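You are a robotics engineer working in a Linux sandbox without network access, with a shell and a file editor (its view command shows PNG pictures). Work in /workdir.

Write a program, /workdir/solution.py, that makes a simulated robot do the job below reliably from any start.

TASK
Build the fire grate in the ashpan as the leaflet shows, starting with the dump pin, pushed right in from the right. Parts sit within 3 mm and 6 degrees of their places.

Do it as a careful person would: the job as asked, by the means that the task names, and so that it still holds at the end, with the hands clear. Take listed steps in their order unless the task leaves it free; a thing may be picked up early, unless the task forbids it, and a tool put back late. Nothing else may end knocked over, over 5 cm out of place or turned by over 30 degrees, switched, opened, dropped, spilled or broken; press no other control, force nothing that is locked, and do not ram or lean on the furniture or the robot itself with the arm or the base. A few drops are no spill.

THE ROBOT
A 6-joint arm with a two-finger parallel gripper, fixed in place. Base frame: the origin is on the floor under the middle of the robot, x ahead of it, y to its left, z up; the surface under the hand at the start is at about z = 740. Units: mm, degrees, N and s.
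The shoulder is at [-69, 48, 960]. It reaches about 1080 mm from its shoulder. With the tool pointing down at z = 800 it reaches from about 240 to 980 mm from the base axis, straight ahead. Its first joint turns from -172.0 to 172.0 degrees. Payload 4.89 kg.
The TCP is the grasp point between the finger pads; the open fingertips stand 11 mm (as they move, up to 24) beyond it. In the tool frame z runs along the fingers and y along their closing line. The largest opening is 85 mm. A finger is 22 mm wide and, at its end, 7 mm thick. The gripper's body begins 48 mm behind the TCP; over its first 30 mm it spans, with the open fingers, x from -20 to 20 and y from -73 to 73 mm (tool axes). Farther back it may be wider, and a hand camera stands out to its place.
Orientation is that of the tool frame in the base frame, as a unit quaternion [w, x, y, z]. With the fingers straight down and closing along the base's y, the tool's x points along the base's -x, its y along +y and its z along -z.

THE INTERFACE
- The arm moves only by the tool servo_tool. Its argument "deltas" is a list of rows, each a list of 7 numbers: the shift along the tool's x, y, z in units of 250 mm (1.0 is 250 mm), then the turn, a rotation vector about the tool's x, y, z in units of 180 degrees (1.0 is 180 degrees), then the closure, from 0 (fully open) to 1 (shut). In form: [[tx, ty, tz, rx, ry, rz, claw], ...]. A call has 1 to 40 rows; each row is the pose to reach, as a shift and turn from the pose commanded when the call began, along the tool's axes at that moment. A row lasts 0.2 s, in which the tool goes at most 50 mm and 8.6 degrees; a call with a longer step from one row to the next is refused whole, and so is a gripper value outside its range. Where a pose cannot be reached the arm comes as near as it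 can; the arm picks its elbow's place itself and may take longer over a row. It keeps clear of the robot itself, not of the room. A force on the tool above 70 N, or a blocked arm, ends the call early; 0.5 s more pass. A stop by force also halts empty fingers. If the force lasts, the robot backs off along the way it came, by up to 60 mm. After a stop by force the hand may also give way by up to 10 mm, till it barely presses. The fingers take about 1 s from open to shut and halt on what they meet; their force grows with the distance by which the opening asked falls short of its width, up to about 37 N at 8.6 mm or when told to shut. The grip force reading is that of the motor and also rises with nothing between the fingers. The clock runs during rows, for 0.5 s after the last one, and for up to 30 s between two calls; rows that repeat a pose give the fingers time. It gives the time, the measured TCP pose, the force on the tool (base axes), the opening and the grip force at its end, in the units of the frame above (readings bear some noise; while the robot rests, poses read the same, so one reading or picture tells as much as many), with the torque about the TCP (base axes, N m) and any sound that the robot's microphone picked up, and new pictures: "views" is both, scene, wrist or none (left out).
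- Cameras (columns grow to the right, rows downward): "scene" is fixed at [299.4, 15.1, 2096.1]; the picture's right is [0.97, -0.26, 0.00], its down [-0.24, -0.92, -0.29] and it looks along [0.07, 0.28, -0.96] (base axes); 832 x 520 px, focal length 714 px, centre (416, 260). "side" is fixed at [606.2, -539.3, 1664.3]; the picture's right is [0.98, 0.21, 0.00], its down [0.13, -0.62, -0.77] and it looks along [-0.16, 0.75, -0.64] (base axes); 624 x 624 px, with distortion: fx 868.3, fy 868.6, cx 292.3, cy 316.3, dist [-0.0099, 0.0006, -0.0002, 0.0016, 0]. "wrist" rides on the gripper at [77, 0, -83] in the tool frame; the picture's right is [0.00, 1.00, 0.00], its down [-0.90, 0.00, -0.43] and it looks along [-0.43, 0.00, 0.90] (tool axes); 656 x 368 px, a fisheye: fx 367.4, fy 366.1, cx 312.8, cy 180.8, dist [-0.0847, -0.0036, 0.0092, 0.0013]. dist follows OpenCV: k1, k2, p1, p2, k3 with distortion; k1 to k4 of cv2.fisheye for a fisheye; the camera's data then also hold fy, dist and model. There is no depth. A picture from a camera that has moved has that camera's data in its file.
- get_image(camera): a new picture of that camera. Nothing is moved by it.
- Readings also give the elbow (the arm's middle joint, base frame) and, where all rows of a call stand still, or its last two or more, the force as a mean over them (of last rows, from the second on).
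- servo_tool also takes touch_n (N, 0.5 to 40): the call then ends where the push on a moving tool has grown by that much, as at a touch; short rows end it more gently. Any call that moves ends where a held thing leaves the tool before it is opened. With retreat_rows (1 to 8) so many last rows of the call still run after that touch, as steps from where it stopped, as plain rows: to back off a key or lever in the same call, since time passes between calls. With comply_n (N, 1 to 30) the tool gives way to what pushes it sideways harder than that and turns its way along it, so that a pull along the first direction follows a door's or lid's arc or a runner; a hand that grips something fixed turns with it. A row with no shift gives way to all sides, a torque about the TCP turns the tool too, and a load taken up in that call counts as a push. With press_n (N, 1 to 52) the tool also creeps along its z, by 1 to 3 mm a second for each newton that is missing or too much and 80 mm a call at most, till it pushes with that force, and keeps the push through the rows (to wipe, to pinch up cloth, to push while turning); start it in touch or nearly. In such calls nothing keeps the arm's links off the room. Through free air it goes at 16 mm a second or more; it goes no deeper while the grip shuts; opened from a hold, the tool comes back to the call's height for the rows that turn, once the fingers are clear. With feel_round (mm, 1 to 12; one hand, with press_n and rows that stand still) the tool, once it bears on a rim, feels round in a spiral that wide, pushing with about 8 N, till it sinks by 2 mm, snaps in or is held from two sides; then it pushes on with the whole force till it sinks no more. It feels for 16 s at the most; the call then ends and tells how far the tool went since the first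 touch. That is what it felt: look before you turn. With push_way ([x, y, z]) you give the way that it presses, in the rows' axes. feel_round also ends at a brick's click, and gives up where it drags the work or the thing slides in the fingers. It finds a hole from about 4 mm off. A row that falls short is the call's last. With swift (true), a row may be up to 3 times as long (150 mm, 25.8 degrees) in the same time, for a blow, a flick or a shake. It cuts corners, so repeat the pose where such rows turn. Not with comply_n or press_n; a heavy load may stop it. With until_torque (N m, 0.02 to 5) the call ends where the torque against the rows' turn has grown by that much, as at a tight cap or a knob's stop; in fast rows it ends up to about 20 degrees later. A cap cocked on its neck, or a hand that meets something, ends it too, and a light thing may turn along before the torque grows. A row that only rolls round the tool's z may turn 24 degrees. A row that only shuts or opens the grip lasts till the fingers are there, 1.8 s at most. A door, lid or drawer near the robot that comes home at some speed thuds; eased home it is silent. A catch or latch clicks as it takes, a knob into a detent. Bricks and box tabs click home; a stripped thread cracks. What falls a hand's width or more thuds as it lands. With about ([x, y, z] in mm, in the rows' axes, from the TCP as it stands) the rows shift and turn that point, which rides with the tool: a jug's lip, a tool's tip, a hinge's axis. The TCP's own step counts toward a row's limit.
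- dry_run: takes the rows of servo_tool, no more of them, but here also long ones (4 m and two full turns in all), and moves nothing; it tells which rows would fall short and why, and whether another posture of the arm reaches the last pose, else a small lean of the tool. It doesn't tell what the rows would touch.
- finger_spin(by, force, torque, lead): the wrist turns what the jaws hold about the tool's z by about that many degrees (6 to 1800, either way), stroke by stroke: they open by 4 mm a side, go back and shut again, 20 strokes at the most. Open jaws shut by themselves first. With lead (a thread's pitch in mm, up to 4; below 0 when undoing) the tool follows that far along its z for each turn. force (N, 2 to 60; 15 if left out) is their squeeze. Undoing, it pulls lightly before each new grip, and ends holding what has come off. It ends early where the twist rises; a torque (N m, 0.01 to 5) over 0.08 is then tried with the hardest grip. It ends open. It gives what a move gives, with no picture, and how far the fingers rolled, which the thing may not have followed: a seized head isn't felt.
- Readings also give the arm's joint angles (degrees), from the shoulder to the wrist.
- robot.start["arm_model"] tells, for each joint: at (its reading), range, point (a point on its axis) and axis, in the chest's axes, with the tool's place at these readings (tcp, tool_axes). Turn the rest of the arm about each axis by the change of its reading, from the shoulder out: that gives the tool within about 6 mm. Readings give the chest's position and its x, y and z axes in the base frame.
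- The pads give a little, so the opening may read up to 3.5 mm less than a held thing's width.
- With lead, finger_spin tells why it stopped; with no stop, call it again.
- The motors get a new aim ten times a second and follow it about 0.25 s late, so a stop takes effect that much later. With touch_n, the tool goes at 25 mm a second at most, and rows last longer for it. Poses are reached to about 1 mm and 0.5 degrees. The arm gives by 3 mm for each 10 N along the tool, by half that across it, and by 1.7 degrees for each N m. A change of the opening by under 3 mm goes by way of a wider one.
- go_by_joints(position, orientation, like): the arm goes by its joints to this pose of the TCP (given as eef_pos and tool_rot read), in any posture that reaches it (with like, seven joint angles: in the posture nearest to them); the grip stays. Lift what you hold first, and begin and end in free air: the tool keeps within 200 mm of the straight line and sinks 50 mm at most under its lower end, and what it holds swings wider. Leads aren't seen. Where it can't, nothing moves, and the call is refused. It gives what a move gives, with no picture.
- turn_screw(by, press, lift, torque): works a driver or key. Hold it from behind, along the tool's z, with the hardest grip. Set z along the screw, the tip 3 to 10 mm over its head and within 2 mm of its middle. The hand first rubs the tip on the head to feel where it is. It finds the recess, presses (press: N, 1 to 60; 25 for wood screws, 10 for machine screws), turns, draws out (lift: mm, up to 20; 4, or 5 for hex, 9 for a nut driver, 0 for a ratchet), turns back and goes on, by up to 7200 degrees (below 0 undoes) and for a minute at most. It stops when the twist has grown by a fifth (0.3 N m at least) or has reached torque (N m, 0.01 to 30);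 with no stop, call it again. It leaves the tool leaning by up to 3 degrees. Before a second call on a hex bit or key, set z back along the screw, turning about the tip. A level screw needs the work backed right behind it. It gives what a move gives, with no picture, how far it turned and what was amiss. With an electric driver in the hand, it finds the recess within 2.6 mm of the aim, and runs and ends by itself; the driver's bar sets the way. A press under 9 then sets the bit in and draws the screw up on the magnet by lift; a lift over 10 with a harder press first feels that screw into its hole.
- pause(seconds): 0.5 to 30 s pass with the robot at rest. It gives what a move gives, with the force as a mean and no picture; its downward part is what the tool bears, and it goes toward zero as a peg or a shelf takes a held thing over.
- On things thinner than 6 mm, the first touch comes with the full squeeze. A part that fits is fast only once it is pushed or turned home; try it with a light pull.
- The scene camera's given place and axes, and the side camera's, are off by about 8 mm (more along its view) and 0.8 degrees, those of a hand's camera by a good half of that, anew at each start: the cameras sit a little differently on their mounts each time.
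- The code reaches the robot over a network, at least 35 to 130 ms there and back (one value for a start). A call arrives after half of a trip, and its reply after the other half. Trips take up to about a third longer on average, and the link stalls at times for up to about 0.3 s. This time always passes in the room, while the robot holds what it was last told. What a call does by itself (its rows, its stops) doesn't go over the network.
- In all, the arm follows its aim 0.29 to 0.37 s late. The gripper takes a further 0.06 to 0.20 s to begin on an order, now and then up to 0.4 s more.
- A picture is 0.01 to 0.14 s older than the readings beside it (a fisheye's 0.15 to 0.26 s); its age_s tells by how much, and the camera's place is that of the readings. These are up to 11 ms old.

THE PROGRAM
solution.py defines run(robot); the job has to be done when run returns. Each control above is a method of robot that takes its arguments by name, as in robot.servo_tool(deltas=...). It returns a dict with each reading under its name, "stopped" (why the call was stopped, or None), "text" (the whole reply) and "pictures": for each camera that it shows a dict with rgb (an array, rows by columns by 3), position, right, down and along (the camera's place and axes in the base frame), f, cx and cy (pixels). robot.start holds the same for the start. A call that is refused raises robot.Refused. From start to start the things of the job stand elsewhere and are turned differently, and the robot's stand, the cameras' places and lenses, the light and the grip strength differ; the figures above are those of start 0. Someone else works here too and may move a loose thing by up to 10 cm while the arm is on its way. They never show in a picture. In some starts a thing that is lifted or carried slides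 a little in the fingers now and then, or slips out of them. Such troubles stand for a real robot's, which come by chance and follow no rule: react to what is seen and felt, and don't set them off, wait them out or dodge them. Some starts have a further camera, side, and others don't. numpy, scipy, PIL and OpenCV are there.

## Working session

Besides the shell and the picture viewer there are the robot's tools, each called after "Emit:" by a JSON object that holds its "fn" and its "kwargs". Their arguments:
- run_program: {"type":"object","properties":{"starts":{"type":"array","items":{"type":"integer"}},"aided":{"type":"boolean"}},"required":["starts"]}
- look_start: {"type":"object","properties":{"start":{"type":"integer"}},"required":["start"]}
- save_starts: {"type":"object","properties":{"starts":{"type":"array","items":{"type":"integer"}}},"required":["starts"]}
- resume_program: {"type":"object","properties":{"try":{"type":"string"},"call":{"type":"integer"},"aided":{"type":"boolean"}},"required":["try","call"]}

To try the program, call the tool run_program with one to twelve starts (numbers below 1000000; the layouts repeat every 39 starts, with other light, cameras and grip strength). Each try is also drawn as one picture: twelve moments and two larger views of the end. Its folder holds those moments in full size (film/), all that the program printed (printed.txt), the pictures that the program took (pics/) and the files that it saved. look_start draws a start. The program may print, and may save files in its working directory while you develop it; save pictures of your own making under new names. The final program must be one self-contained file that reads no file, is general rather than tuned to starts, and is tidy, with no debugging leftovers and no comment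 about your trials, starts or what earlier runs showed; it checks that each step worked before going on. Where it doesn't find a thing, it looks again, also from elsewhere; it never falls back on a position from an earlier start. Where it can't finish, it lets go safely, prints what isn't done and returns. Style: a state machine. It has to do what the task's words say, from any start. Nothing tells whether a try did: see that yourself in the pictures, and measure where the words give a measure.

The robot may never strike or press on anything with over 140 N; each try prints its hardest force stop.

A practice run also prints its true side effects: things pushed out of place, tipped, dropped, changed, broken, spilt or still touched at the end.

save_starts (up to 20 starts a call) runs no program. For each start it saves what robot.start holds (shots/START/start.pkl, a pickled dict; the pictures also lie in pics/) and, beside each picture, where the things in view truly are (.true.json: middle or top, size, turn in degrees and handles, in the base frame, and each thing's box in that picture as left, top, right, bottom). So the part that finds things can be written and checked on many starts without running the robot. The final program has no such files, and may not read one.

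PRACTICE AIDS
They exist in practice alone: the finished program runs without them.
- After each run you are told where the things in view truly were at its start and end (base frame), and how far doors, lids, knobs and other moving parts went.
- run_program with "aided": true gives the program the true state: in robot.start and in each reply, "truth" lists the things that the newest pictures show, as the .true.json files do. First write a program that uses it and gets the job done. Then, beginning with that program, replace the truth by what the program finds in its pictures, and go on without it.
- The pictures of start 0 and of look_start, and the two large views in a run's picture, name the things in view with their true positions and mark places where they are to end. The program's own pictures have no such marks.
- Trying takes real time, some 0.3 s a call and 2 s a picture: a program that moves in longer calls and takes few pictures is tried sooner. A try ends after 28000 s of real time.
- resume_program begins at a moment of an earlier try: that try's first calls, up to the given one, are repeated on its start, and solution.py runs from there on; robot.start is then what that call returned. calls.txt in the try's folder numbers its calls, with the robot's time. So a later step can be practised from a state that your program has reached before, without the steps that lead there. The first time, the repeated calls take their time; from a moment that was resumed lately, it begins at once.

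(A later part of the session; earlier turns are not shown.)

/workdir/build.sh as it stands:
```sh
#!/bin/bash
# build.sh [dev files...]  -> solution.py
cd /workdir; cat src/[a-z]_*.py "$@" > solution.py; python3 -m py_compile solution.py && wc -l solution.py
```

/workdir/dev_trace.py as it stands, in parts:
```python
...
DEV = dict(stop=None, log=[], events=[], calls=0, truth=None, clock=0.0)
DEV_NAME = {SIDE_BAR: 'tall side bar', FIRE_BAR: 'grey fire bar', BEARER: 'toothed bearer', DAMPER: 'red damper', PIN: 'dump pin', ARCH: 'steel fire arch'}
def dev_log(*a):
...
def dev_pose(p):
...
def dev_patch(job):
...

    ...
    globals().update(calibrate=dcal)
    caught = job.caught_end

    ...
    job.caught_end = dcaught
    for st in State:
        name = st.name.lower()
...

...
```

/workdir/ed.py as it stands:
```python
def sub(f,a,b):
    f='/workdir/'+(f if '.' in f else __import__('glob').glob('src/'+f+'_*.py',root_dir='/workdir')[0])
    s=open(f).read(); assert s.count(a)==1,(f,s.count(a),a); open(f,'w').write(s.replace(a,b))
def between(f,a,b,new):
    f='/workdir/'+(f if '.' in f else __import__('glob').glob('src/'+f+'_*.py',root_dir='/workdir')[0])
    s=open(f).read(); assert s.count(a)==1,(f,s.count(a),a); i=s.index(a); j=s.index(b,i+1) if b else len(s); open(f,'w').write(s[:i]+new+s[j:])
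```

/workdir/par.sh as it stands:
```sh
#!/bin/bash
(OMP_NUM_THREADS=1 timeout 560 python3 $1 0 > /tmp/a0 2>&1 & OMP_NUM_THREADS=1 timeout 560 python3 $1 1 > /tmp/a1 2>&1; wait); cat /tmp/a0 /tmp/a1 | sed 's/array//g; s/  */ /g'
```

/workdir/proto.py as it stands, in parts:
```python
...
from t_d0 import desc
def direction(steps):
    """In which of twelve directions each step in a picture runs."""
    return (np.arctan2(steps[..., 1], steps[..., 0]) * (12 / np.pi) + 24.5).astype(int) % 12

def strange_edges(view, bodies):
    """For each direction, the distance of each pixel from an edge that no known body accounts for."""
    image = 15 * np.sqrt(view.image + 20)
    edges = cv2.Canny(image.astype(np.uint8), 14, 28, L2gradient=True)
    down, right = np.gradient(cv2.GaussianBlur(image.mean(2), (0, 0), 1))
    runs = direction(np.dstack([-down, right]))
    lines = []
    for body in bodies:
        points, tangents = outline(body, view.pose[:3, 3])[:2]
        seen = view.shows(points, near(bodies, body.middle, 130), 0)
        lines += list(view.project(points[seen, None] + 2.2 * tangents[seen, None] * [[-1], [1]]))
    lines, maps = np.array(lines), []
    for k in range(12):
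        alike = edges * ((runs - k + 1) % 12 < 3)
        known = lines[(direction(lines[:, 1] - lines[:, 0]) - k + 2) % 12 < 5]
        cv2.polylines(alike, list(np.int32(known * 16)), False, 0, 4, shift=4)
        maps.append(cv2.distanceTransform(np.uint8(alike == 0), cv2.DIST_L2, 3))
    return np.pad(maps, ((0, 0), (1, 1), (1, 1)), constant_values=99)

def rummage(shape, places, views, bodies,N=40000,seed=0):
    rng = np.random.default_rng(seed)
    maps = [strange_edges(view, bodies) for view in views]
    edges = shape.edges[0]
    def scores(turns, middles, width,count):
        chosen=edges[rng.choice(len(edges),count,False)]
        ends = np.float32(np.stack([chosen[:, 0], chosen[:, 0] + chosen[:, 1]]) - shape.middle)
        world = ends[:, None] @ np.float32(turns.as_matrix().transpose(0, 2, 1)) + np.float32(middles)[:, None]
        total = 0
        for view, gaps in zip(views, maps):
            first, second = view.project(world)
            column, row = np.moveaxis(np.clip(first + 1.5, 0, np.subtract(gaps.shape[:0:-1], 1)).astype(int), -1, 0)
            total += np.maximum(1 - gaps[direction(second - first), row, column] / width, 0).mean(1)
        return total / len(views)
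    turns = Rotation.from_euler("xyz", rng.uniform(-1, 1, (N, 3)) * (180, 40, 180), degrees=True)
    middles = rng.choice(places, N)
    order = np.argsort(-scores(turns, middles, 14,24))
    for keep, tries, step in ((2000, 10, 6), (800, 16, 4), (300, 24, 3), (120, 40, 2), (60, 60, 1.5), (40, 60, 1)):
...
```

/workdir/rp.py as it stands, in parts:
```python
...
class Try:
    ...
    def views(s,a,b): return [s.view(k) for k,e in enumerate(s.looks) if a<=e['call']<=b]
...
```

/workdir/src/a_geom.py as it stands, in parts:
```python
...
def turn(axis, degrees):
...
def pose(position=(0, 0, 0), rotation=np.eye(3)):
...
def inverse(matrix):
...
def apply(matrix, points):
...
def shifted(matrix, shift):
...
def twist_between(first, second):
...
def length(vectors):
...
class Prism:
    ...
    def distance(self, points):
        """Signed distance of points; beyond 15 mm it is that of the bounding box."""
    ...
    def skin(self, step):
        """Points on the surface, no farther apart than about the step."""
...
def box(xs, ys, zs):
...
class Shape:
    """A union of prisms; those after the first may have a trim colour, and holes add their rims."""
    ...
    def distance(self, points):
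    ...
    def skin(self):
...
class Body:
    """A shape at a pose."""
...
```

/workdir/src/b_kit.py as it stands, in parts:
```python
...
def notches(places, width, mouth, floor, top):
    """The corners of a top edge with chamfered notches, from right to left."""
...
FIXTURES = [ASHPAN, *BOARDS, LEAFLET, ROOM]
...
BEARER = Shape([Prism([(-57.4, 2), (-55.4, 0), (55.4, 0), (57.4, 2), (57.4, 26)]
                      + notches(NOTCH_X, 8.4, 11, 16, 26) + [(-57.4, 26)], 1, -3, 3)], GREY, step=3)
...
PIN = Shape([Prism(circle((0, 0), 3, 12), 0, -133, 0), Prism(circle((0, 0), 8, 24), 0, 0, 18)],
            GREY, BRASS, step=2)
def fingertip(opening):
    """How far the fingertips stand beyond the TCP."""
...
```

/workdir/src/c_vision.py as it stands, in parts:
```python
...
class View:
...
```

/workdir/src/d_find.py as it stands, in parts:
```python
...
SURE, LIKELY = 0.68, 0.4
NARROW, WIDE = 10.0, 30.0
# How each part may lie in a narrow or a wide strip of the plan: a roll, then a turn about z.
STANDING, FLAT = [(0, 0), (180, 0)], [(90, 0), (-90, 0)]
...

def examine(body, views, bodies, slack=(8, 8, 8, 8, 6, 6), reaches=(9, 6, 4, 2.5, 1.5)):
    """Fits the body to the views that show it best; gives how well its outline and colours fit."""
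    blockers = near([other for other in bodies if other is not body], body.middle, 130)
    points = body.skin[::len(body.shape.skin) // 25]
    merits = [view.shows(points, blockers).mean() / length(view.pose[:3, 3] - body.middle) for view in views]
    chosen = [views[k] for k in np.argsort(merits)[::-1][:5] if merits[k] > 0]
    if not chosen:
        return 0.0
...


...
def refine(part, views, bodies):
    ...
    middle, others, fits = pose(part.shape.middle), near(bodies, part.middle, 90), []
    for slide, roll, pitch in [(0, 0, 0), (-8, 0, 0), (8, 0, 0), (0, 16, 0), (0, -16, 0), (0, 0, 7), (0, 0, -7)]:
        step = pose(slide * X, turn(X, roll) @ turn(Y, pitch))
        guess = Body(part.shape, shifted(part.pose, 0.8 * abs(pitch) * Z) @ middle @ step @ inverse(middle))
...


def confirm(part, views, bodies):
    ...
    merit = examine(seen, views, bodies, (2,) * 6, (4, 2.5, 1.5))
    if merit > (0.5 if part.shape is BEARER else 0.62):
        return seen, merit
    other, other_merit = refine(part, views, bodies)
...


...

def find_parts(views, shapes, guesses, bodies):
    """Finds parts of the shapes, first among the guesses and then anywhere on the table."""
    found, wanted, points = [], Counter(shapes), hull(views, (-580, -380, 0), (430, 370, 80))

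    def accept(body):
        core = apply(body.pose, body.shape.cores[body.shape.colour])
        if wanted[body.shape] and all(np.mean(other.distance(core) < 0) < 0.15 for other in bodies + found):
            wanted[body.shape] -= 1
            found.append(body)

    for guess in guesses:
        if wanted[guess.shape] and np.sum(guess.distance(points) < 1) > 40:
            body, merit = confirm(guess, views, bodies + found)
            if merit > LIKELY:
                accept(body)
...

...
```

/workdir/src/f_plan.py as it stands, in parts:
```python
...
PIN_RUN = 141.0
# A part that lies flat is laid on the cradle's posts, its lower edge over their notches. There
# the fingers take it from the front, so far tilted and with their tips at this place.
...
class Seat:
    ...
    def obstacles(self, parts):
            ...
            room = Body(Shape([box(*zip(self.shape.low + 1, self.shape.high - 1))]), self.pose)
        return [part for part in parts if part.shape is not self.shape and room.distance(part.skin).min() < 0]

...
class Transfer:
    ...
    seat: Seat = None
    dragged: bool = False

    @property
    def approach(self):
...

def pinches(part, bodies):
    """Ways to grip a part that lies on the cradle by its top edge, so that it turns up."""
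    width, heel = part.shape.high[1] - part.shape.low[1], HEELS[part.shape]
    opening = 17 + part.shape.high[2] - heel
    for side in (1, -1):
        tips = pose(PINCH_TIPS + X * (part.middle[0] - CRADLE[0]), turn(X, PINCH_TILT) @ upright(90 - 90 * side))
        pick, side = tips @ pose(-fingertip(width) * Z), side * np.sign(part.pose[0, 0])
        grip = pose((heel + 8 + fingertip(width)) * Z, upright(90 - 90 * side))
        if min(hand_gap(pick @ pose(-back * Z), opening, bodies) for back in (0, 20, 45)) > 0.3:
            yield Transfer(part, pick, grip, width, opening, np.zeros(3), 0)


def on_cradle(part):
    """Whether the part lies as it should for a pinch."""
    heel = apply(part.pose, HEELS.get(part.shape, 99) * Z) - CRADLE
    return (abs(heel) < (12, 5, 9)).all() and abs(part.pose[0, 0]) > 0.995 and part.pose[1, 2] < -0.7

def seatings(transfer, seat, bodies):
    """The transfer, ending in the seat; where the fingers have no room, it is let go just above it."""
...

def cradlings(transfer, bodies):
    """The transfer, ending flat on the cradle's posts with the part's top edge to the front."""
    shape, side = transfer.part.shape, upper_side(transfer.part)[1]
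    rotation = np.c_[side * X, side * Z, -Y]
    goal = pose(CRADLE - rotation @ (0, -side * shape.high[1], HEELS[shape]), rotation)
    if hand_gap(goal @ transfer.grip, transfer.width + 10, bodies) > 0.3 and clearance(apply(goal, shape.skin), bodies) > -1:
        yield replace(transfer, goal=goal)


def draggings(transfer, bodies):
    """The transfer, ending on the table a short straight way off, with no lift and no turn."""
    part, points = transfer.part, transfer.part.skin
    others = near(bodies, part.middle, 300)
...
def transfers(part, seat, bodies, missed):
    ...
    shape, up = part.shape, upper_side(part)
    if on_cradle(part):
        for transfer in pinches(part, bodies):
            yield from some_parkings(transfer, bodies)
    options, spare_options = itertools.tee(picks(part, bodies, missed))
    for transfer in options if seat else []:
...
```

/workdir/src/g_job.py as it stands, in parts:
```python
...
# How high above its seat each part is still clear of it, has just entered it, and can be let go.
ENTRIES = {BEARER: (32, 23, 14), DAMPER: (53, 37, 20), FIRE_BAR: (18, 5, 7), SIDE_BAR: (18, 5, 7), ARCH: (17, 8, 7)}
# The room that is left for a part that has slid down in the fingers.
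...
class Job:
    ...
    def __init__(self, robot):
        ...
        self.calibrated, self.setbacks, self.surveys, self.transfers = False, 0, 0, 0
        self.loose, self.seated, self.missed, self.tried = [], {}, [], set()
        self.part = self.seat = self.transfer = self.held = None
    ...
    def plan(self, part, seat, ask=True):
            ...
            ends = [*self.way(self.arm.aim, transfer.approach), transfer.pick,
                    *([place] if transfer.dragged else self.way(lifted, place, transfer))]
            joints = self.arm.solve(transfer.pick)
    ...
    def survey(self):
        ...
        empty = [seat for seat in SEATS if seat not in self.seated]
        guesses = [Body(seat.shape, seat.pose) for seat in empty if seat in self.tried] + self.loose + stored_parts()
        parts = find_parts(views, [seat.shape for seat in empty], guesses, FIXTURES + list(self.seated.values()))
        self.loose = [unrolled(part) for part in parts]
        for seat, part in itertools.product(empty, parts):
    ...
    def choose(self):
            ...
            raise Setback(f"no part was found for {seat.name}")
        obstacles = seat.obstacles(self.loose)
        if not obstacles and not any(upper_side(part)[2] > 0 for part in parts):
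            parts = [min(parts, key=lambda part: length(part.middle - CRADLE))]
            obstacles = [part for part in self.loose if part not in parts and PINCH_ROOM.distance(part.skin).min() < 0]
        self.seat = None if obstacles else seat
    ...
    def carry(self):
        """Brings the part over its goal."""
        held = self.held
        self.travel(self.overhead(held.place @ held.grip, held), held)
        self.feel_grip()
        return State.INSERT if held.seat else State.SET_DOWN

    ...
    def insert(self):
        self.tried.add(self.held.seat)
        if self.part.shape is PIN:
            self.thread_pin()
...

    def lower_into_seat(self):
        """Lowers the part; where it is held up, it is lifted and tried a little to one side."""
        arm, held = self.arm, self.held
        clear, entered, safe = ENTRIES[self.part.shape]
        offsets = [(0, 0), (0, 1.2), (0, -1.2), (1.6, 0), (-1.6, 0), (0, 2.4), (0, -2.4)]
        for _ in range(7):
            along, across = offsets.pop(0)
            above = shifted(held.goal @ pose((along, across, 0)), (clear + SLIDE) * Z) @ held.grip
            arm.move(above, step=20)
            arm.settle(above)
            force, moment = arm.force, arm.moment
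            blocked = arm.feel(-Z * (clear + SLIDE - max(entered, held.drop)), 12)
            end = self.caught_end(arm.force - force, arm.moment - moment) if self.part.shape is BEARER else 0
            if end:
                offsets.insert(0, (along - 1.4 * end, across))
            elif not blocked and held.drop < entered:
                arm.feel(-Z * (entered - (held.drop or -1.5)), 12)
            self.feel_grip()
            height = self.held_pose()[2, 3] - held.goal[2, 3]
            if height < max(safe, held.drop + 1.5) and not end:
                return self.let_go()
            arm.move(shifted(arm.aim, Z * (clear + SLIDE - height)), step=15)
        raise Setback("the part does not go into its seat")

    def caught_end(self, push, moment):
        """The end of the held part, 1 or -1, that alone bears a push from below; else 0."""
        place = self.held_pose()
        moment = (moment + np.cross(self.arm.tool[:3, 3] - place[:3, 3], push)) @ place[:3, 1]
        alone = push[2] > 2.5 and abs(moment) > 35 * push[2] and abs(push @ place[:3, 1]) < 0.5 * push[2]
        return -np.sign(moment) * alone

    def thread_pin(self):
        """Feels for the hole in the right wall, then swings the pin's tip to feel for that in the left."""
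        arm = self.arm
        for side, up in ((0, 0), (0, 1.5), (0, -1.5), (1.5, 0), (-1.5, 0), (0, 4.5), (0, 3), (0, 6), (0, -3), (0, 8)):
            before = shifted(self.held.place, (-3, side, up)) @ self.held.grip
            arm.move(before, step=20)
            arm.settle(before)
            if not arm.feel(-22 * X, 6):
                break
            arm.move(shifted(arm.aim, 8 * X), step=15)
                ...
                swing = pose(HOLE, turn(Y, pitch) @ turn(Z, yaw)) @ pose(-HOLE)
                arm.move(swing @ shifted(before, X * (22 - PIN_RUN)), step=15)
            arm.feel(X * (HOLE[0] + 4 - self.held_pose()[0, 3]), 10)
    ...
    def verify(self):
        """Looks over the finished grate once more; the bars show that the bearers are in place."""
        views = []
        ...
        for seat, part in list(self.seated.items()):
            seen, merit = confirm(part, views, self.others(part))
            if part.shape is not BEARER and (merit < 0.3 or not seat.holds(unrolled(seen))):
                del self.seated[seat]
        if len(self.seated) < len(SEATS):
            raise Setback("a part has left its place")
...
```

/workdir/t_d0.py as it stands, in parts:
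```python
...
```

```bash
cd /workdir && cp -r src src_v22 && cat > e1.py <<'EOF'
from ed import *
sub('d','''def examine(body, views, bodies, slack=(8, 8, 8, 8, 6, 6), reaches=(9, 6, 4, 2.5, 1.5)):
    """Fits the body to the views that show it best; gives how well its outline and colours fit."""
    blockers = near([other for other in bodies if other is not body], body.middle, 130)
    points = body.skin[::len(body.shape.skin) // 25]
    merits = [view.shows(points, blockers).mean() / length(view.pose[:3, 3] - body.middle) for view in views]
    chosen = [views[k] for k in np.argsort(merits)[::-1][:5] if merits[k] > 0]
''','''def clearest(views, points, blockers):
    """Up to five views that show the points best."""
    points = points[::max(len(points) // 25, 1)]
    merits = [view.shows(points, blockers).mean() / length(view.pose[:3, 3] - points.mean(0)) for view in views]
    return [views[k] for k in np.argsort(merits)[::-1][:5] if merits[k] > 0]


def examine(body, views, bodies, slack=(8, 8, 8, 8, 6, 6), reaches=(9, 6, 4, 2.5, 1.5)):
    """Fits the body to the views that show it best; gives how well its outline and colours fit."""
    blockers = near([other for other in bodies if other is not body], body.middle, 130)
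    chosen = clearest(views, body.skin, blockers)
''')
sub('d','''    for slide, roll, pitch in [(0, 0, 0), (-8, 0, 0), (8, 0, 0), (0, 16, 0), (0, -16, 0), (0, 0, 7), (0, 0, -7)]:
''','''    starts = [k * np.array(start) for start in ((8, 0, 0), (0, 16, 0), (0, 0, 7), (0, 0, 13)) for k in (-1, 1)]
    for slide, roll, pitch in [(0, 0, 0), *starts]:
''')
sub('d','''    if merit > (0.5 if part.shape is BEARER else 0.62):
''','''    if merit > 0.64:
''')
sub('d','''def find_parts(views, shapes, guesses, bodies):
    """Finds parts of the shapes, first among the guesses and then anywhere on the table."""
''','''def direction(steps):
    """In which of twelve directions each step in a picture runs."""
    return (np.arctan2(steps[..., 1], steps[..., 0]) * (12 / np.pi) + 24.5).astype(int) % 12


def strange_edges(view, bodies):
    """For each direction, the distance of each pixel from an edge that none of the bodies accounts for."""
    image = 15 * np.sqrt(view.image + 20)
    edges = cv2.Canny(image.astype(np.uint8), 14, 28, L2gradient=True)
    down, right = np.gradient(cv2.GaussianBlur(image.mean(2), (0, 0), 1))
    runs, lines, maps = direction(np.dstack([-down, right])), np.zeros((0, 2, 2)), []
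    for body in bodies:
        points, tangents = outline(body, view.pose[:3, 3])[:2]
        seen = view.shows(points, near(bodies, body.middle, 130), 0)
        lines = np.vstack([lines, view.project(points[seen, None] + 2.2 * tangents[seen, None] * [[-1], [1]])])
    for k in range(12):
        alike = edges * ((runs - k + 1) % 12 < 3)
        known = lines[(direction(lines[:, 1] - lines[:, 0]) - k + 2) % 12 < 5]
        cv2.polylines(alike, list(np.int32(known * 16)), False, 0, 4, shift=4)
        maps.append(cv2.distanceTransform(np.uint8(alike == 0), cv2.DIST_L2, 3))
    return np.pad(maps, ((0, 0), (1, 1), (1, 1)), constant_values=99)


def trials(shape, places, views, bodies):
    """The shape in poses about the places that lay it on strange edges, found by random trial; best first."""
    maps, count = [strange_edges(view, bodies) for view in views], 40000

    def scores(width, samples):
        edges = RANDOM.choice(shape.edges[0], samples, replace=False)
        ends = np.float32([edges[:, 0], edges[:, 0] + edges[:, 1]] - shape.middle)
        ends = ends[:, None] @ np.float32(turns.as_matrix().transpose(0, 2, 1)) + np.float32(middles)[:, None]
        total = 0
        for view, gaps in zip(views, maps):
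            first, second = view.project(ends)
            column, row = np.clip(first + 1.5, 0, np.subtract(gaps.shape[:0:-1], 1)).astype(int).transpose(2, 0, 1)
            total += np.maximum(1 - gaps[direction(second - first), row, column] / width, 0).mean(1)
        return total

    turns = Rotation.from_euler("xyz", RANDOM.uniform(-1, 1, (count, 3)) * (180, 40, 180), degrees=True)
    middles = RANDOM.choice(places, count)
    order = np.argsort(-scores(14, 24))
    for keep, tries, step in ((2000, 10, 6), (800, 16, 4), (300, 24, 3), (120, 40, 2), (60, 60, 1.5), (40, 60, 1)):
        order = np.repeat(order[:keep], tries)
        noise = RANDOM.normal(0, step, (len(order), 6)) * (2, 1, 1, 3, 0.8, 0.8)
        noise[::tries] = 0
        middles = middles[order] + turns[order].apply(noise[:, :3])
        turns = turns[order] * Rotation.from_rotvec(noise[:, 3:], degrees=True)
        score = scores(2 + 2 * step, 40 if step > 2 else 80).reshape(keep, tries)
        order = (np.arange(keep) * tries + score.argmax(1))[np.argsort(-score.max(1))]
    return [Body(shape, pose(middles[k], turns[k].as_matrix()) @ pose(-shape.middle)) for k in order]


def rummage(shape, centre, views, bodies):
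    """Looks about the centre for a part that lies anyhow on things of its own colour; None if there is none."""
    places, others = hull(views, centre + (-130, -140, 5), centre + (130, 140, 100)), near(bodies, centre, 250)
    for body in others:
        places = places[body.distance(places) > 2]
    chosen = clearest(views, places, others) if len(places) else []
    best, tried = (None, 0.55), []
    for body in trials(shape, places, chosen, [body for body in others if body.shape.colour]) if chosen else []:
        if len(tried) < 12 and all(length(twist_between(other, body.pose)) > 10 for other in tried):
            tried.append(body.pose)
            merit = examine(body, views, bodies)
            if merit > best[1] and -2.5 < clearance(body.skin, others) < 3:
                best = body, merit
    return best[0]


def find_parts(views, shapes, guesses, bodies):
    """Finds parts of the shapes: among the guesses, then by their colour, and at last by their edges."""
''')
sub('d','''                accept(body)
    return found
''','''                accept(body)
    for shape in list(wanted.elements()):
        groups = blobs(unexplained(points, shape.colour, views, bodies + found))
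        for centre in [np.zeros(3)] + [group.mean(0) * (1, 1, 0) for group in groups[:3]]:
            body = rummage(shape, centre, views, bodies + found)
            if body:
                accept(body)
                break
    return found
''')
sub('d','''NARROW, WIDE = 10.0, 30.0
''','''RANDOM = np.random.default_rng(0)
NARROW, WIDE = 10.0, 30.0
''')
EOF
python3 e1.py && cat load.py | head -30 && ./par.sh t_d0.py
```

```text
import glob,pickle,time,os,sys
for _f in sorted(glob.glob('/workdir/src/[a-y]_*.py')): exec(compile(open(_f).read(),_f,'exec'))
from common import truth,start,montage,ld
np.set_printoptions(precision=2,suppress=True,linewidth=170)
def true_kit(s):
    d=[t for t in truth(s%39) if t['name']=='red damper'][0];K=turn(Z,d['yaw'])
    return pose(np.r_[d['centre'][:2],740]+K@[-185.4,-114.5,0],K)
SHAPE_OF={'tall side bar':SIDE_BAR,'grey fire bar':FIRE_BAR,'toothed bearer':BEARER,'red damper':DAMPER,'dump pin':PIN,'steel fire arch':ARCH}
def true_body(t,K):
    """pose in kit frame from truth (tilt only for 0/90 guess)"""
    sh=SHAPE_OF[t['name']];R=turn(Z,t['yaw']+(90 if 'bar' in t['name'] and t['tilt']<45 else 0))
    if t['tilt']>45: R=R@turn(X,90)
    c=(sh.low+sh.high)/2
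    return Body(sh,inverse(K)@pose(np.array(t['centre'])-R@c,R))
def overlay(v,bodies,s=2,blockers=(),g=.7):
    im=cv2.resize((255*(v.image/255)**g).astype(np.uint8),None,fx=s,fy=s,interpolation=cv2.INTER_CUBIC)
    for b in bodies:
        p,t,o,tint=outline(b,v.pose[:3,3]);seen=v.shows(p,[x for x in bodies if x.shape.colour!=WOOD or x is b]+list(blockers))
        for q,sil in zip(v.project(p[seen]) if seen.any() else [],tint[seen]>0):
            cv2.circle(im,(int(((q[0]+.5)*s-.5)*16),int(((q[1]+.5)*s-.5)*16)),14,(255,255,0) if sil else (0,255,255),-1,cv2.LINE_AA,4)
    return im
def crop_overlay(v,b,s=3,blockers=(),pad=15,size=(700,420),others=()):
    im=overlay(v,[b,*others],s,blockers);q=v.project(b.skin)*s
    c=((q.min(0)+q.max(0))/2).astype(int);im=np.pad(im,((size[1],)*2,(size[0],)*2,(0,0)))
    c=np.clip(c,0,np.array(v.image.shape[1::-1])*s).astype(int)
    return im[c[1]+size[1]//2:c[1]+size[1]//2+size[1],c[0]+size[0]//2:c[0]+size[0]//2+size[0]]
40 0 [([-96., -31., 10.])] ['[-96 -30 11][90 1 93]'] 2s
42 0 [([-20., -10., 86.])] ['[-7 2 86][ 0 0 43]'] 29s
44 0 [([19., 7., 44.])] ['[19 6 44][-93 24 -94]'] 8s
46 0 [([-23., 4., 82.])] ['[-23 4 82][ 1 0 20]'] 5s
48 0 [([ 92., -64., 9.])] ['[ 93 -64 9][96 3 62]'] 2s
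51 0 [([19., 45., 71.])] ['[19 45 71][ 89 0 100]'] 4s
53 0 [([-19., -0., 54.])] ['[-19 0 54][ 1 0 -90]'] 8s
54 0 [([18., 23., 86.])] ['[18 23 87][ 1 0 55]'] 20s
40 1 [([54., 48., 56.])] ['[51 49 59][ 1 -31 160]'] 9s
42 1 [([-103., -11., 39.]), ([118., -25., 8.])] ['[118 -25 9][77 -2 76]', '[-103 -11 40][-107 -23 35]'] 3s
44 1 [([39., 4., 65.]), ([19., 7., 44.])] ['[38 4 65][ 95 -7 140]'] 16s
46 1 [([ 18., 129., 8.])] ['[ 17 129 7][ 93 3 148]'] 1s
48 1 [([-47., -64., 56.])] ['[-47 -65 57][ 0 35 -168]'] 25s
51 1 [([178., -79., 8.])] ['[178 -79 8][-90 3 84]'] 1s
53 1 [([29., 38., 82.]), ([-19., -0., 54.])] ['[29 38 82][ 0 0 32]', '[-19 0 54][-1 0 90]'] 20s
54 1 [([-20., 30., 83.])] ['[-20 31 83][ 1 7 109]'] 26s
```

```bash
cd /workdir && cat > e2.py <<'EOF'
from ed import *
# --- bearer tilt-in
between('g','    def lower_into_seat(self):','    def thread_pin(self):','''    def lower_into_seat(self):
        """Lowers the part; where it is held up, it is lifted and tried a little to one side."""
        arm, held = self.arm, self.held
        clear, entered, safe = ENTRIES[self.part.shape]
        for along, across in ((0, 0), (0, 1.2), (0, -1.2), (1.6, 0), (-1.6, 0), (0, 2.4), (0, -2.4)):
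            goal = held.goal @ pose((along, across, 0))
            if self.part.shape is BEARER:
                blocked = self.tilt_in(goal)
            else:
                self.hover(shifted(goal, (clear + SLIDE) * Z))
                blocked = arm.feel(-Z * (clear + SLIDE - max(entered, held.drop)), 12)
            if not blocked and held.drop < entered:
                arm.feel(-Z * (entered - (held.drop or -1.5)), 12)
            self.feel_grip()
            height = self.held_pose()[2, 3] - held.goal[2, 3]
            if height < max(safe, held.drop + 1.5):
                return self.let_go()
            arm.move(shifted(arm.aim, Z * (clear + SLIDE - height)), step=15)
        raise Setback("the part does not go into its seat")

    def hover(self, place):
        """Brings the held part exactly to a pose in free air."""
        self.arm.move(place @ self.held.grip, step=20)
        self.arm.settle(place @ self.held.grip)

    def tilt_in(self, goal):
        """Sets one end of a bearer into its slot, against the slot's end, and then lowers the other.

        It tells whether the bearer was held up before that.
        """
        arm, (clear, entered, _) = self.arm, ENTRIES[BEARER]

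        def tilt(end, degrees):
            corner = np.array([end * BEARER.high[0], 0, 5])
            return pose(corner, turn(Y, end * degrees)) @ pose(-corner)

        def above(end):
            return goal @ pose((-2.5 * end, 0, clear + SLIDE)) @ tilt(end, 10)

        end = min((1, -1), key=lambda end: arm.effort(above(end) @ self.held.grip))
        self.hover(above(end))
        if arm.feel(-Z * (clear + SLIDE - entered), 12):
            return True
        arm.feel(4.5 * end * goal[:3, 0], 4, step=0.7)
        slide = np.clip((inverse(goal) @ arm.aim @ inverse(self.held.grip) @ tilt(end, -10))[0, 3], -3, 3)
        level = goal @ pose((slide - 0.4 * end, 0, entered))
        arm.move(*[level @ tilt(end, degrees) @ self.held.grip for degrees in (7, 4, 2, 0)])
        return False

''')
sub('g','BEARER: (32, 23, 14)','BEARER: (32, 21, 14)')
sub('g','''            before = shifted(self.held.place, (-3, side, up)) @ self.held.grip
            arm.move(before, step=20)
            arm.settle(before)
''','''            before = shifted(self.held.place, (-3, side, up))
            self.hover(before)
''')
sub('g','''arm.move(swing @ shifted(before, X * (22 - PIN_RUN)), step=15)''','''arm.move(swing @ shifted(before, X * (22 - PIN_RUN)) @ self.held.grip, step=15)''')
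sub('g','''        arm, held = self.arm, self.held
        above = shifted(held.goal, (4 + SLIDE * (not held.dragged)) * Z) @ held.grip
        arm.move(above, step=25)
        arm.settle(above)
        arm.feel(-(10 + SLIDE) * Z, 6)
''','''        held = self.held
        self.hover(shifted(held.goal, (4 + SLIDE * (not held.dragged)) * Z))
        self.arm.feel(-(10 + SLIDE) * Z, 6)
''')
# --- no seat guesses
sub('g','''self.loose, self.seated, self.missed, self.tried = [], {}, [], set()''','''self.loose, self.seated, self.missed = [], {}, []''')
sub('g','''        guesses = [Body(seat.shape, seat.pose) for seat in empty if seat in self.tried] + self.loose + stored_parts()
        parts = find_parts(views, [seat.shape for seat in empty], guesses, FIXTURES + list(self.seated.values()))
''','''        guesses, known = self.loose + stored_parts(), FIXTURES + list(self.seated.values())
        parts = find_parts(views, [seat.shape for seat in empty], guesses, known)
''')
sub('g','''        self.tried.add(self.held.seat)
''','''        self.part.pose = self.held.goal
''')
sub('g','''        """Looks over the finished grate once more; the bars show that the bearers are in place."""''',
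'''        """Looks over the finished grate once more; the bars show that the pin and the bearers bear them."""''')
sub('g','''            seen, merit = confirm(part, views, self.others(part))
            if part.shape is not BEARER and (merit < 0.3 or not seat.holds(unrolled(seen))):
                del self.seated[seat]
''','''            seen, merit = (part, 1) if part.shape in (PIN, BEARER) else confirm(part, views, self.others(part))
            if merit < 0.3 or not seat.holds(seen):
                del self.seated[seat]
                self.loose.append(seen)
''')
# --- same-shape part in the seat's room
sub('f','''        return [part for part in parts if part.shape is not self.shape and room.distance(part.skin).min() < 0]''',
'''        return [part for part in parts if room.distance(part.skin).min() < 0]''')
sub('g','''        obstacles = seat.obstacles(self.loose)
        if not obstacles and not any''','''        obstacles = seat.obstacles(self.loose)
        if len(obstacles) == 1 and obstacles[0] in parts:
            parts, obstacles = obstacles, []
        if not obstacles and not any''')
# --- mirrored cradle
between('f','# A part that lies flat is laid on','HEELS =','''# A part that lies flat is laid on the posts of the pin's cradle, its lower edge over their
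# notches. There the fingers take it by its upper edge, from the front or from the back.
CRADLE = np.array([170.0, -105.0, 22.0])
CRADLE_SIDES = [pose(CRADLE), pose(CRADLE) @ HALF_TURN]
HEEL_PLACE, PINCH_TIPS, PINCH_TILT = np.array([0, 4.5, 0]), np.array([0, -0.5, 5.6]), 55.0
PINCH_ROOM = Body(Shape([box((-75, 75), (-30, 30), (-22, 38)), box((-30, 30), (-110, 105), (-22, 78))]), pose(CRADLE))
''')
sub('f','''    dragged: bool = False
''','''    dragged: bool = False
    sequel: tuple = ()
''')
between('f','def pinches(part, bodies):','def seatings(','''def pinches(part, bodies):
    """Ways to grip a part that lies on the cradle by its top edge, so that it turns up."""
    for cradle, side in itertools.product(CRADLE_SIDES if part.shape in HEELS else [], (1, -1)):
        place, heel = inverse(cradle) @ part.pose, HEELS[part.shape]
        off = apply(place, heel * Z) - HEEL_PLACE
        if (abs(off) < (12, 5, 9)).all() and abs(place[0, 0]) > 0.995 and place[1, 2] < -0.7:
            width, opening = part.shape.high[1] - part.shape.low[1], 17 + part.shape.high[2] - heel
            tips = pose(PINCH_TIPS + X * off[0], turn(X, PINCH_TILT) @ upright(90 - 90 * side))
            pick = cradle @ tips @ pose(-fingertip(width) * Z)
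            grip = pose((heel + 8 + fingertip(width)) * Z, upright(90 - 90 * side * np.sign(place[0, 0])))
            if min(hand_gap(pick @ pose(-back * Z), opening, bodies) for back in (0, 20, 45)) > 0.3:
                yield Transfer(part, pick, grip, width, opening, np.zeros(3), 0)


''')
between('f','def cradlings(transfer, bodies):','def draggings(','''def cradlings(transfer, bodies):
    """The transfer, ending flat on the cradle's posts, with the pinch that is to follow."""
    shape, side = transfer.part.shape, upper_side(transfer.part)[1]
    rotation = np.c_[side * X, side * Z, -Y]
    for cradle in CRADLE_SIDES:
        laid = Body(shape, cradle @ pose(HEEL_PLACE - rotation @ (0, -side * shape.high[1], HEELS[shape]), rotation))
        if hand_gap(laid.pose @ transfer.grip, transfer.width + 10, bodies) > 0.3 and clearance(laid.skin, bodies) > -1:
            for pinch in pinches(laid, bodies):
                yield replace(transfer, goal=laid.pose, sequel=(shifted(pinch.approach, 60 * Z), pinch.pick))


''')
sub('f','''    if on_cradle(part):
        for transfer in pinches(part, bodies):
            yield from some_parkings(transfer, bodies)
''','''    for transfer in pinches(part, bodies):
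        yield from some_parkings(transfer, bodies)
''')
sub('g','''                    *([place] if transfer.dragged else self.way(lifted, place, transfer))]''',
'''                    *([place] if transfer.dragged else self.way(lifted, place, transfer)), *transfer.sequel]''')
EOF
python3 e2.py; python3 - <<'EOF'
import re
s=open('/workdir/dev_trace.py').read()
a=s.index('    caught = job.caught_end'); b=s.index('    for st in State:')
s=s[:a]+s[b:]
open('/workdir/dev_trace.py','w').write(s)
EOF
cat t_seq.py; cat v/drops.py
```

```text
from rp import *
exec(open('/workdir/src/g_job.py').read())
P=ld('poses.pkl');NAME={v:k for k,v in SHAPE_OF.items()}
def fresh(s):
    job=Job(R(start(s)));arm=job.arm;arm.kit=true_kit(s);home=pose((0,-100,200),upright(270));arm.joints=arm.solve(home,-10);arm.reading=arm.command=arm.kit@home
    job.loose=[unrolled(Body(SHAPE_OF[n],p)) for n,p in P[s]];return job
def play(job,until=13):
    out=[]
    while len(job.seated)<until and job.transfers<30:
        try: job.choose()
        except Setback as e: out.append('FAIL '+str(e));break
        t=job.plan(job.part,job.seat,ask=False);p=job.part
        tilt=np.degrees(np.arccos(min(-t.pick[2,2],1)))
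        if not t.seat or t.cost>20 or tilt>12: out.append('%s%s c%d t%d%s'%(NAME[p.shape][-3:],p.middle.round().astype(int),t.cost,tilt,'' if t.seat else (' drag' if t.dragged else ' ->')+str(t.goal[:3,3].round().astype(int))))
        p.pose=t.goal
        if t.seat: job.settle_in(t.seat,p)
    return out
if __name__=='__main__':
    for s in map(int,sys.argv[1:]):
        t0=time.time();out=play(fresh(s));print(s,'%.0fs'%(time.time()-t0),'; '.join(out),flush=True)
SETBACKS=3
def _setup(job):
    rng=np.random.default_rng(int(abs(job.arm.reading[0,3])*10))
    first=rng.choice([0,1,2,4,4,5,6,7,8,9,10,11]);insert=job.insert;n=[0]
    print('first',first)
    overhead=job.overhead
    def ins():
        if len(job.seated)<first: return insert()
        arm,held=job.arm,job.held
        for _ in range(20):
            goal=pose((rng.uniform(-55,55),rng.uniform(-65,65),0),turn(Z,rng.uniform(-90,90)))@shifted(held.goal,-held.goal[:3,3]*(1,1,0))
            if job.part.shape is PIN: goal=goal@pose((60,0,0))
            tool=job.overhead(goal@held.grip,held)
            if arm.reaches(tool): break
        arm.move(tool);arm.set_fingers(40);job.held=None
        job.loose.remove(job.part)
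        job.overhead=lambda t,h=None: shifted(overhead(t,h),Z*15)
        DEV['events'].append(dict(kind='drop',call=DEV['calls'],name=DEV_NAME[job.part.shape],pose=tool@inverse(held.grip)))
        for eye,target,azimuth in SURVEY: job.observe(eye,target,[azimuth])
        job.seated[held.seat]=Body(held.seat.shape,shifted(held.seat.pose,(0,2000,-100)))
        n[0]+=1
        return State.DONE if n[0]>=2 or len(job.seated)==13 else State.CHOOSE
    job.insert=ins
DEV['setup']=_setup
```

```bash
cd /workdir && cat > v/slips.py <<'EOF'
SETBACKS=14
DEV['track']=0
DEV['cap']=3500
def _setup(job):
    rng=np.random.default_rng(int(abs(job.arm.reading[0,3])*10)+SEED)
    when=set(rng.choice(13,NDROP,False,p=np.array(WEIGHTS)/sum(WEIGHTS)).tolist());carry=job.carry
    print('drops at',sorted(when))
    def car():
        arm,held=job.arm,job.held
        if len(job.seated) not in when or job.parking: return carry()
        when.remove(len(job.seated))
        poses=arm.path(job.way(arm.aim,job.overhead(held.place@held.grip,held),held),25)
        k=int(len(poses)*rng.uniform(0,1)**1.3)
        arm.move(*poses[:k+1]);arm.set_fingers(30);arm.set_fingers(0)
        dev_log('DROPPED',DEV_NAME[job.part.shape],dev_pose(job.held_pose()))
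        raise Setback('dropped on purpose')
    job.carry=car
DEV['setup']=_setup
SEED,NDROP,WEIGHTS=0,4,[2,2,2,4,1,1,1,1,1,1,1.5,1.5,4]
EOF
timeout 500 python3 t_seq.py 0 28 1; ./build.sh dev_trace.py v/slips.py
```

```text
0 20s bar[ -64 -111    3] c89 t0 ->[170 -94  26]; bar[ 170 -108   26] c0 t55 ->[ 100 -270    0]
28 70s bar[-376   67   14] c13 t14; bar[ -47 -112   14] c20 t0; bar[ 2 84 22] c160 t0 drag[  4 128   0]
1 33s bar[-83 -52  14] c37 t0
1936 solution.py
```

Emit:
{"fn": "run_program", "kwargs": {"starts": [80,81,82,83], "aided": true}}

```text
start 80: the program ran to its end; ended at 2395 s after 1643 calls; force stops 0; side effects: none; picture: runs/023_start80/film.png
truly, at the start (base frame, mm): tall side bar middle [308.0, 562.0, 768.0], turned -45.0 degrees; grey fire bar middle [197.0, 568.0, 754.0], turned 142.0 degrees; grey fire bar middle [286.0, 583.0, 764.0], turned -45.0 degrees; grey fire bar middle [365.0, 330.0, 754.0], turned 162.0 degrees; grey fire bar middle [350.0, 520.0, 764.0], turned -45.0 degrees; grey fire bar middle [460.0, 611.0, 754.0], turned -171.0 degrees; grey fire bar middle [601.0, 264.0, 754.0], turned -172.0 degrees; tall side bar middle [371.0, 499.0, 768.0], turned -45.0 degrees; toothed bearer middle [682.0, 279.0, 759.0], turned -45.0 degrees; toothed bearer middle [714.0, 311.0, 759.0], turned -45.0 degrees; red damper middle [742.0, 339.0, 779.0], turned -45.0 degrees; dump pin middle [566.0, 149.0, 748.0], turned 99.0 degrees; steel fire arch middle [344.0, 749.0, 760.0], turned 94.0 degrees; fire grate leaflet middle [712.0, 582.0, 873.0], turned -46.0 degrees
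truly, at the end (base frame, mm): tall side bar middle [498.0, 419.0, 798.0], turned -45.0 degrees; grey fire bar middle [516.0, 401.0, 794.0], turned 135.0 degrees; grey fire bar middle [509.0, 411.0, 794.0], turned -45.0 degrees; grey fire bar middle [544.0, 376.0, 794.0], turned 135.0 degrees; grey fire bar middle [527.0, 394.0, 794.0], turned -45.0 degrees; grey fire bar middle [553.0, 367.0, 794.0], turned 135.0 degrees; grey fire bar middle [536.0, 385.0, 794.0], turned 135.0 degrees; tall side bar middle [562.0, 358.0, 798.0], turned 135.0 degrees; toothed bearer middle [563.0, 421.0, 783.0], turned -45.0 degrees; toothed bearer middle [498.0, 357.0, 783.0], turned -45.0 degrees; red damper middle [470.0, 330.0, 781.0], turned -45.0 degrees; dump pin middle [503.0, 352.0, 767.0], turned -45.0 degrees; steel fire arch middle [42.0, 496.0, 757.0], turned -45.0 degrees
drops at [1, 3, 11, 12]
INSERT: the pin does not find the first hole
INSERT: the pin does not find the second hole
CARRY: dropped on purpose
CARRY: the part has slipped out
CARRY: the part has slipped out
CARRY: dropped on purpose
GRASP: the part is caught, or has slipped out
CARRY: dropped on purpose
CARRY: dropped on purpose
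SET_DOWN: the part has slipped out
CARRY: the fingers do not hold the part
Not done: the fire arch is not in its place.
seated 12 setbacks 11 clock 2394.6

start 81: the program ran to its end; ended at 2212 s after 1448 calls; force stops 0; side effects: none; picture: runs/023_start81/film.png
truly, at the start (base frame, mm): tall side bar middle [665.0, 80.0, 768.0], turned -90.0 degrees; grey fire bar middle [742.0, 185.0, 754.0], turned 54.0 degrees; grey fire bar middle [552.0, -55.0, 754.0], turned 7.0 degrees; grey fire bar middle [849.0, 3.0, 754.0], turned 2.0 degrees; grey fire bar middle [665.0, 20.0, 764.0], turned -90.0 degrees; grey fire bar middle [515.0, -250.0, 754.0], turned 45.0 degrees; grey fire bar middle [740.0, -284.0, 754.0], turned -93.0 degrees; tall side bar middle [665.0, -10.0, 768.0], turned -90.0 degrees; toothed bearer middle [730.0, -385.0, 759.0], turned -90.0 degrees; toothed bearer middle [775.0, -385.0, 759.0], turned -90.0 degrees; red damper middle [815.0, -385.0, 779.0], turned -90.0 degrees; dump pin middle [638.0, -458.0, 746.0], turned -132.0 degrees; steel fire arch middle [784.0, 31.0, 760.0], turned 99.0 degrees
truly, at the end (base frame, mm): tall side bar middle [699.0, -157.0, 798.0], turned -90.0 degrees; grey fire bar middle [700.0, -181.0, 794.0], turned 90.0 degrees; grey fire bar middle [700.0, -169.0, 794.0], turned -90.0 degrees; grey fire bar middle [700.0, -231.0, 794.0], turned -90.0 degrees; grey fire bar middle [700.0, -206.0, 794.0], turned -90.0 degrees; grey fire bar middle [699.0, -194.0, 794.0], turned 90.0 degrees; grey fire bar middle [699.0, -219.0, 794.0], turned -90.0 degrees; tall side bar middle [699.0, -244.0, 798.0], turned -90.0 degrees; toothed bearer middle [655.0, -200.0, 783.0], turned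 -90.0 degrees; toothed bearer middle [745.0, -200.0, 783.0], turned -90.0 degrees; red damper middle [615.0, -199.0, 781.0], turned -90.0 degrees; dump pin middle [655.0, -206.0, 767.0], turned -90.0 degrees; steel fire arch middle [390.0, 21.0, 757.0], turned 0.0 degrees
drops at [0, 8, 10, 12]
CARRY: dropped on purpose
CARRY: dropped on purpose
GRASP: the part is caught, or has slipped out
CARRY: dropped on purpose
GRASP: the part is caught, or has slipped out
CARRY: dropped on purpose
CARRY: the part has slipped out
CARRY: the part has slipped out
Not done: the fire arch is not in its place.
seated 12 setbacks 8 clock 2211.9

start 82: the program ran to its end; ended at 1808 s after 1364 calls; force stops 0; side effects: none; picture: runs/023_start82/film.png
truly, at the start (base frame, mm): tall side bar middle [272.0, 598.0, 768.0], turned -45.0 degrees; grey fire bar middle [162.0, 704.0, 754.0], turned -153.0 degrees; grey fire bar middle [251.0, 619.0, 764.0], turned -45.0 degrees; grey fire bar middle [205.0, 506.0, 754.0], turned 42.0 degrees; grey fire bar middle [291.0, 735.0, 754.0], turned 133.0 degrees; grey fire bar middle [581.0, 326.0, 755.0], turned -121.0 degrees; grey fire bar middle [323.0, 374.0, 754.0], turned 164.0 degrees; tall side bar middle [336.0, 534.0, 768.0], turned -45.0 degrees; toothed bearer middle [647.0, 315.0, 759.0], turned -45.0 degrees; toothed bearer middle [679.0, 346.0, 759.0], turned -45.0 degrees; red damper middle [707.0, 374.0, 779.0], turned -45.0 degrees; dump pin middle [604.0, 205.0, 746.0], turned 130.0 degrees; steel fire arch middle [452.0, 640.0, 760.0], turned -40.0 degrees; steel centre nut middle [644.0, 132.0, 746.0], turned -41.0 degrees; brass hanger nut middle [682.0, 117.0, 745.0], turned -45.0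 degrees; brass hanger nut middle [718.0, 81.0, 745.0], turned -45.0 degrees
truly, at the end (base frame, mm): tall side bar middle [465.0, 455.0, 798.0], turned -45.0 degrees; grey fire bar middle [491.0, 429.0, 794.0], turned 135.0 degrees; grey fire bar middle [517.0, 402.0, 794.0], turned -45.0 degrees; grey fire bar middle [482.0, 438.0, 794.0], turned -45.0 degrees; grey fire bar middle [474.0, 447.0, 794.0], turned 135.0 degrees; grey fire bar middle [499.0, 420.0, 794.0], turned 135.0 degrees; grey fire bar middle [509.0, 412.0, 794.0], turned -45.0 degrees; tall side bar middle [336.0, 534.0, 768.0], turned -45.0 degrees; toothed bearer middle [463.0, 392.0, 783.0], turned -45.0 degrees; toothed bearer middle [527.0, 456.0, 783.0], turned -45.0 degrees; red damper middle [434.0, 365.0, 781.0], turned -45.0 degrees; dump pin middle [468.0, 388.0, 767.0], turned -45.0 degrees; steel fire arch middle [452.0, 640.0, 760.0], turned -40.0 degrees; fire grate leaflet middle [694.0, 622.0, 873.0], turned -45.0 degrees; steel centre nut middle [644.0, 132.0, 746.0], turned -41.0 degrees; brass hanger nut middle [682.0, 117.0, 745.0], turned -45.0 degrees
drops at [3, 6, 8, 10]
INSERT: the part has slipped out
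CARRY: dropped on purpose
CHOOSE: no part was found for the damper
CHOOSE: no part was found for the damper
INSERT: the part does not go into its seat
LOCATE: the part is no longer where it was
CARRY: dropped on purpose
CARRY: dropped on purpose
GRASP: the fingers do not hold the part
GRASP: the fingers do not hold the part
GRASP: the fingers do not hold the part
CHOOSE: no part can be gripped for the fire bar in notch 5
CARRY: the part has slipped out
CARRY: dropped on purpose
Not done: the left side bar is not in its place.
Not done: the right side bar is not in its place.
Not done: the fire arch is not in its place.
seated 10 setbacks 14 clock 1808.4

start 83: the program ran to its end; ended at 948 s after 651 calls; force stops 0; side effects: none; picture: runs/023_start83/film.png
truly, at the start (base frame, mm): tall side bar middle [237.0, 633.0, 768.0], turned -45.0 degrees; grey fire bar middle [194.0, 675.0, 764.0], turned -45.0 degrees; grey fire bar middle [197.0, 744.0, 754.0], turned -27.0 degrees; grey fire bar middle [345.0, 356.0, 754.0], turned -158.0 degrees; grey fire bar middle [279.0, 590.0, 764.0], turned -45.0 degrees; grey fire bar middle [331.0, 737.0, 754.0], turned -83.0 degrees; grey fire bar middle [377.0, 494.0, 754.0], turned -46.0 degrees; tall side bar middle [301.0, 569.0, 768.0], turned -45.0 degrees; toothed bearer middle [612.0, 350.0, 759.0], turned -45.0 degrees; toothed bearer middle [643.0, 382.0, 759.0], turned -45.0 degrees; red damper middle [671.0, 410.0, 779.0], turned -45.0 degrees; dump pin middle [437.0, 187.0, 746.0], turned 32.0 degrees; steel fire arch middle [469.0, 635.0, 760.0], turned -49.0 degrees; brass hanger nut middle [647.0, 152.0, 745.0], turned -45.0 degrees
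truly, at the end (base frame, mm): tall side bar middle [428.0, 491.0, 798.0], turned -45.0 degrees; grey fire bar middle [437.0, 481.0, 794.0], turned -45.0 degrees; grey fire bar middle [482.0, 438.0, 794.0], turned -45.0 degrees; grey fire bar middle [446.0, 472.0, 794.0], turned -45.0 degrees; grey fire bar middle [455.0, 464.0, 794.0], turned -45.0 degrees; grey fire bar middle [472.0, 446.0, 794.0], turned 135.0 degrees; grey fire bar middle [464.0, 455.0, 794.0], turned -45.0 degrees; tall side bar middle [491.0, 429.0, 798.0], turned 135.0 degrees; toothed bearer middle [428.0, 428.0, 783.0], turned -45.0 degrees; toothed bearer middle [491.0, 491.0, 783.0], turned -45.0 degrees; red damper middle [399.0, 399.0, 781.0], turned -45.0 degrees; dump pin middle [432.0, 423.0, 767.0], turned -45.0 degrees; steel fire arch middle [495.0, 495.0, 818.0], turned 135.0 degrees; fire grate leaflet middle [639.0, 675.0, 873.0], turned -43.0 degrees; red spring buckle middle [788.0, 258.0, 765.0], turned -39.0 degrees; red clamp block middle [742.0, 212.0, 744.0], turned -52.0 degrees
drops at [2, 8, 11, 12]
CARRY: dropped on purpose
CARRY: dropped on purpose
CARRY: dropped on purpose
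CARRY: dropped on purpose
seated 13 setbacks 4 clock 947.5
```

```bash
cd /workdir; grep -v -e '^[0-9]* [0-9]*s *feel' runs/023_start80/trace.txt | cut -c1-210 | awk 'NR<=28'; echo ...; grep -n -e DROPPED -e SETBACK runs/023_start80/trace.txt | cut -c1-150
```

```text
1 0s FIND_KIT (1 cpu) 
40 35s cal 0.69 0.69 0.44 0.69 0.69 0.38 0.55 0.55 0.39 0.69 [-24 -10.9 0 0 0 -1] [1.4 -2.5 -1.1 0.2 0.1 0.4]
40 35s SURVEY (20 cpu) seated 0 loose 13; bar[-280 -35 29] bar[-190 -35 29] bar[-310 -35 24] bar[-220 -35 24] per[185 115 39] rer[185 75 19] rer[185 30 19] rch[-387 124 20] bar[139 -38 14] bar[-207 107 14] pin[
47 66s inspect grey fire bar q 0.80 [138.4 -37.8 0][0 0 143] moved [0.3 0.2 0.3 0.4 0.2 0.2] T-est [0 -0.4 0] yaw -0 tilt 0
48 66s LOCATE (2 cpu) grip [0 0 36][180 0 0] w 7.0 op 21.0 cost 110 out [0 0 0] goal [300 -190 0][0 0 90] drop 0.0
55 84s CARRY T-est [-0.3 -0.3 -0.3] yaw -0 tilt 0
62 94s CHOOSE (1 cpu) 
68 101s inspect dump pin q 0.93 [148.5 -111.7 12.8][0 -4 144] moved [0.6 -0.1 -0.1 0 0.2 0] T-est [-0.2 0.9 -0.4] yaw -0 tilt 4
74 101s LOCATE (2 cpu) grip [-30 0 21.5][180 0 0] w 6.0 op 20.0 cost 142 out [0 0 0] goal [220.7 -269.3 8][0 0 45] drop 0.0
84 124s CARRY T-est [0.3 0.8 0.2] yaw -0 tilt 1
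98 145s inspect dump pin q 0.88 [220.6 -270.2 7.8][0 -2 45] moved [-0.6 -0.6 -0.2 -0.3 -2.2 0] T-est [1.4 1.8 0.4] yaw -0 tilt 2
99 145s LOCATE grip [14 0 18.1][180 0 180] w 16.0 op 30.0 cost 4 out [0 0 0] goal [63.3 -45 27][0 0 0] drop 0.0
109 164s CARRY T-est [2 -0.5 -4.7] yaw -0 tilt 5
152 221s SETBACK insert the pin does not find the first hole
155 225s CARRY T-est [1.3 -1.5 -5.2] yaw 0 tilt 5
167 242s inspect dump pin q 0.92 [100.5 -269 8][0 -2 -45] moved [-1.3 1.1 0 -0.2 -2.2 0] T-est [0.7 -0.7 0.2] yaw -0 tilt 2
169 242s LOCATE grip [14 0 18.1][180 0 0] w 16.0 op 30.0 cost 6 out [0 0 0] goal [63.3 -45 27][0 0 0] drop 0.0
179 263s CARRY T-est [1.4 -0.3 -3] yaw -0 tilt 2
223 328s SETBACK insert the pin does not find the second hole
226 340s CARRY T-est [1.1 -0.9 -3.1] yaw -0 tilt 2
241 358s inspect dump pin q 0.92 [102.3 -270.1 7.5][0 -2 -45] moved [0.7 1.6 -0.5 -0.2 -2 0.3] T-est [0.6 -0.9 0.5] yaw -0 tilt 2
243 358s LOCATE grip [14 0 18.1][180 0 0] w 16.0 op 30.0 cost 6 out [0 0 0] goal [63.3 -45 27][0 0 0] drop 0.0
254 379s CARRY T-est [1.3 0.6 0] yaw 0 tilt 0
270 412s confirm dump pin q 0.75 [62.3 -44.9 26.8][0 0 0] moved [-1 0.1 -0.2 0 0.1 -0.2] T-est [2.1 -0.5 0.1] yaw 0 tilt 0
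276 417s inspect toothed bearer q 0.77 [184.9 29.9 6.1][0 0 0] moved [-0.2 -0.5 0.2 -0.3 0.2 -0.1] T-est [0.1 -0.3 -0.1] yaw 0 tilt 0
278 417s LOCATE grip [6 0 31][180 0 180] w 6.0 op 20.0 cost 2 out [0 0 0] goal [0 -45 30][0 0 0] drop 0.0
290 440s DROPPED toothed bearer [96.7 -6.4 93.1][0 0 0]
290 440s SETBACK carry dropped on purpose
...
26:152 221s SETBACK insert the pin does not find the first hole
46:223 328s SETBACK insert the pin does not find the second hole
56:290 440s DROPPED toothed bearer [96.7 -6.4 93.1][0 0 0]
57:290 440s SETBACK carry dropped on purpose
63:347 511s SETBACK carry the part has slipped out
69:408 588s SETBACK carry the part has slipped out
104:659 945s DROPPED red damper [16.9 -58.6 87.6][0 0 0]
105:659 945s SETBACK carry dropped on purpose
125:809 1170s SETBACK grasp the part is caught, or has slipped out
149:1030 1469s DROPPED tall side bar [-187.7 -35.4 74.7][0 1 90]
150:1030 1469s SETBACK carry dropped on purpose
166:1188 1672s DROPPED steel fire arch [-93.7 69.4 96.9][0 0 170]
167:1188 1672s SETBACK carry dropped on purpose
170:1193 1684s SETBACK set_down the part has slipped out
240:1568 2300s SETBACK carry the fingers do not hold the part
```

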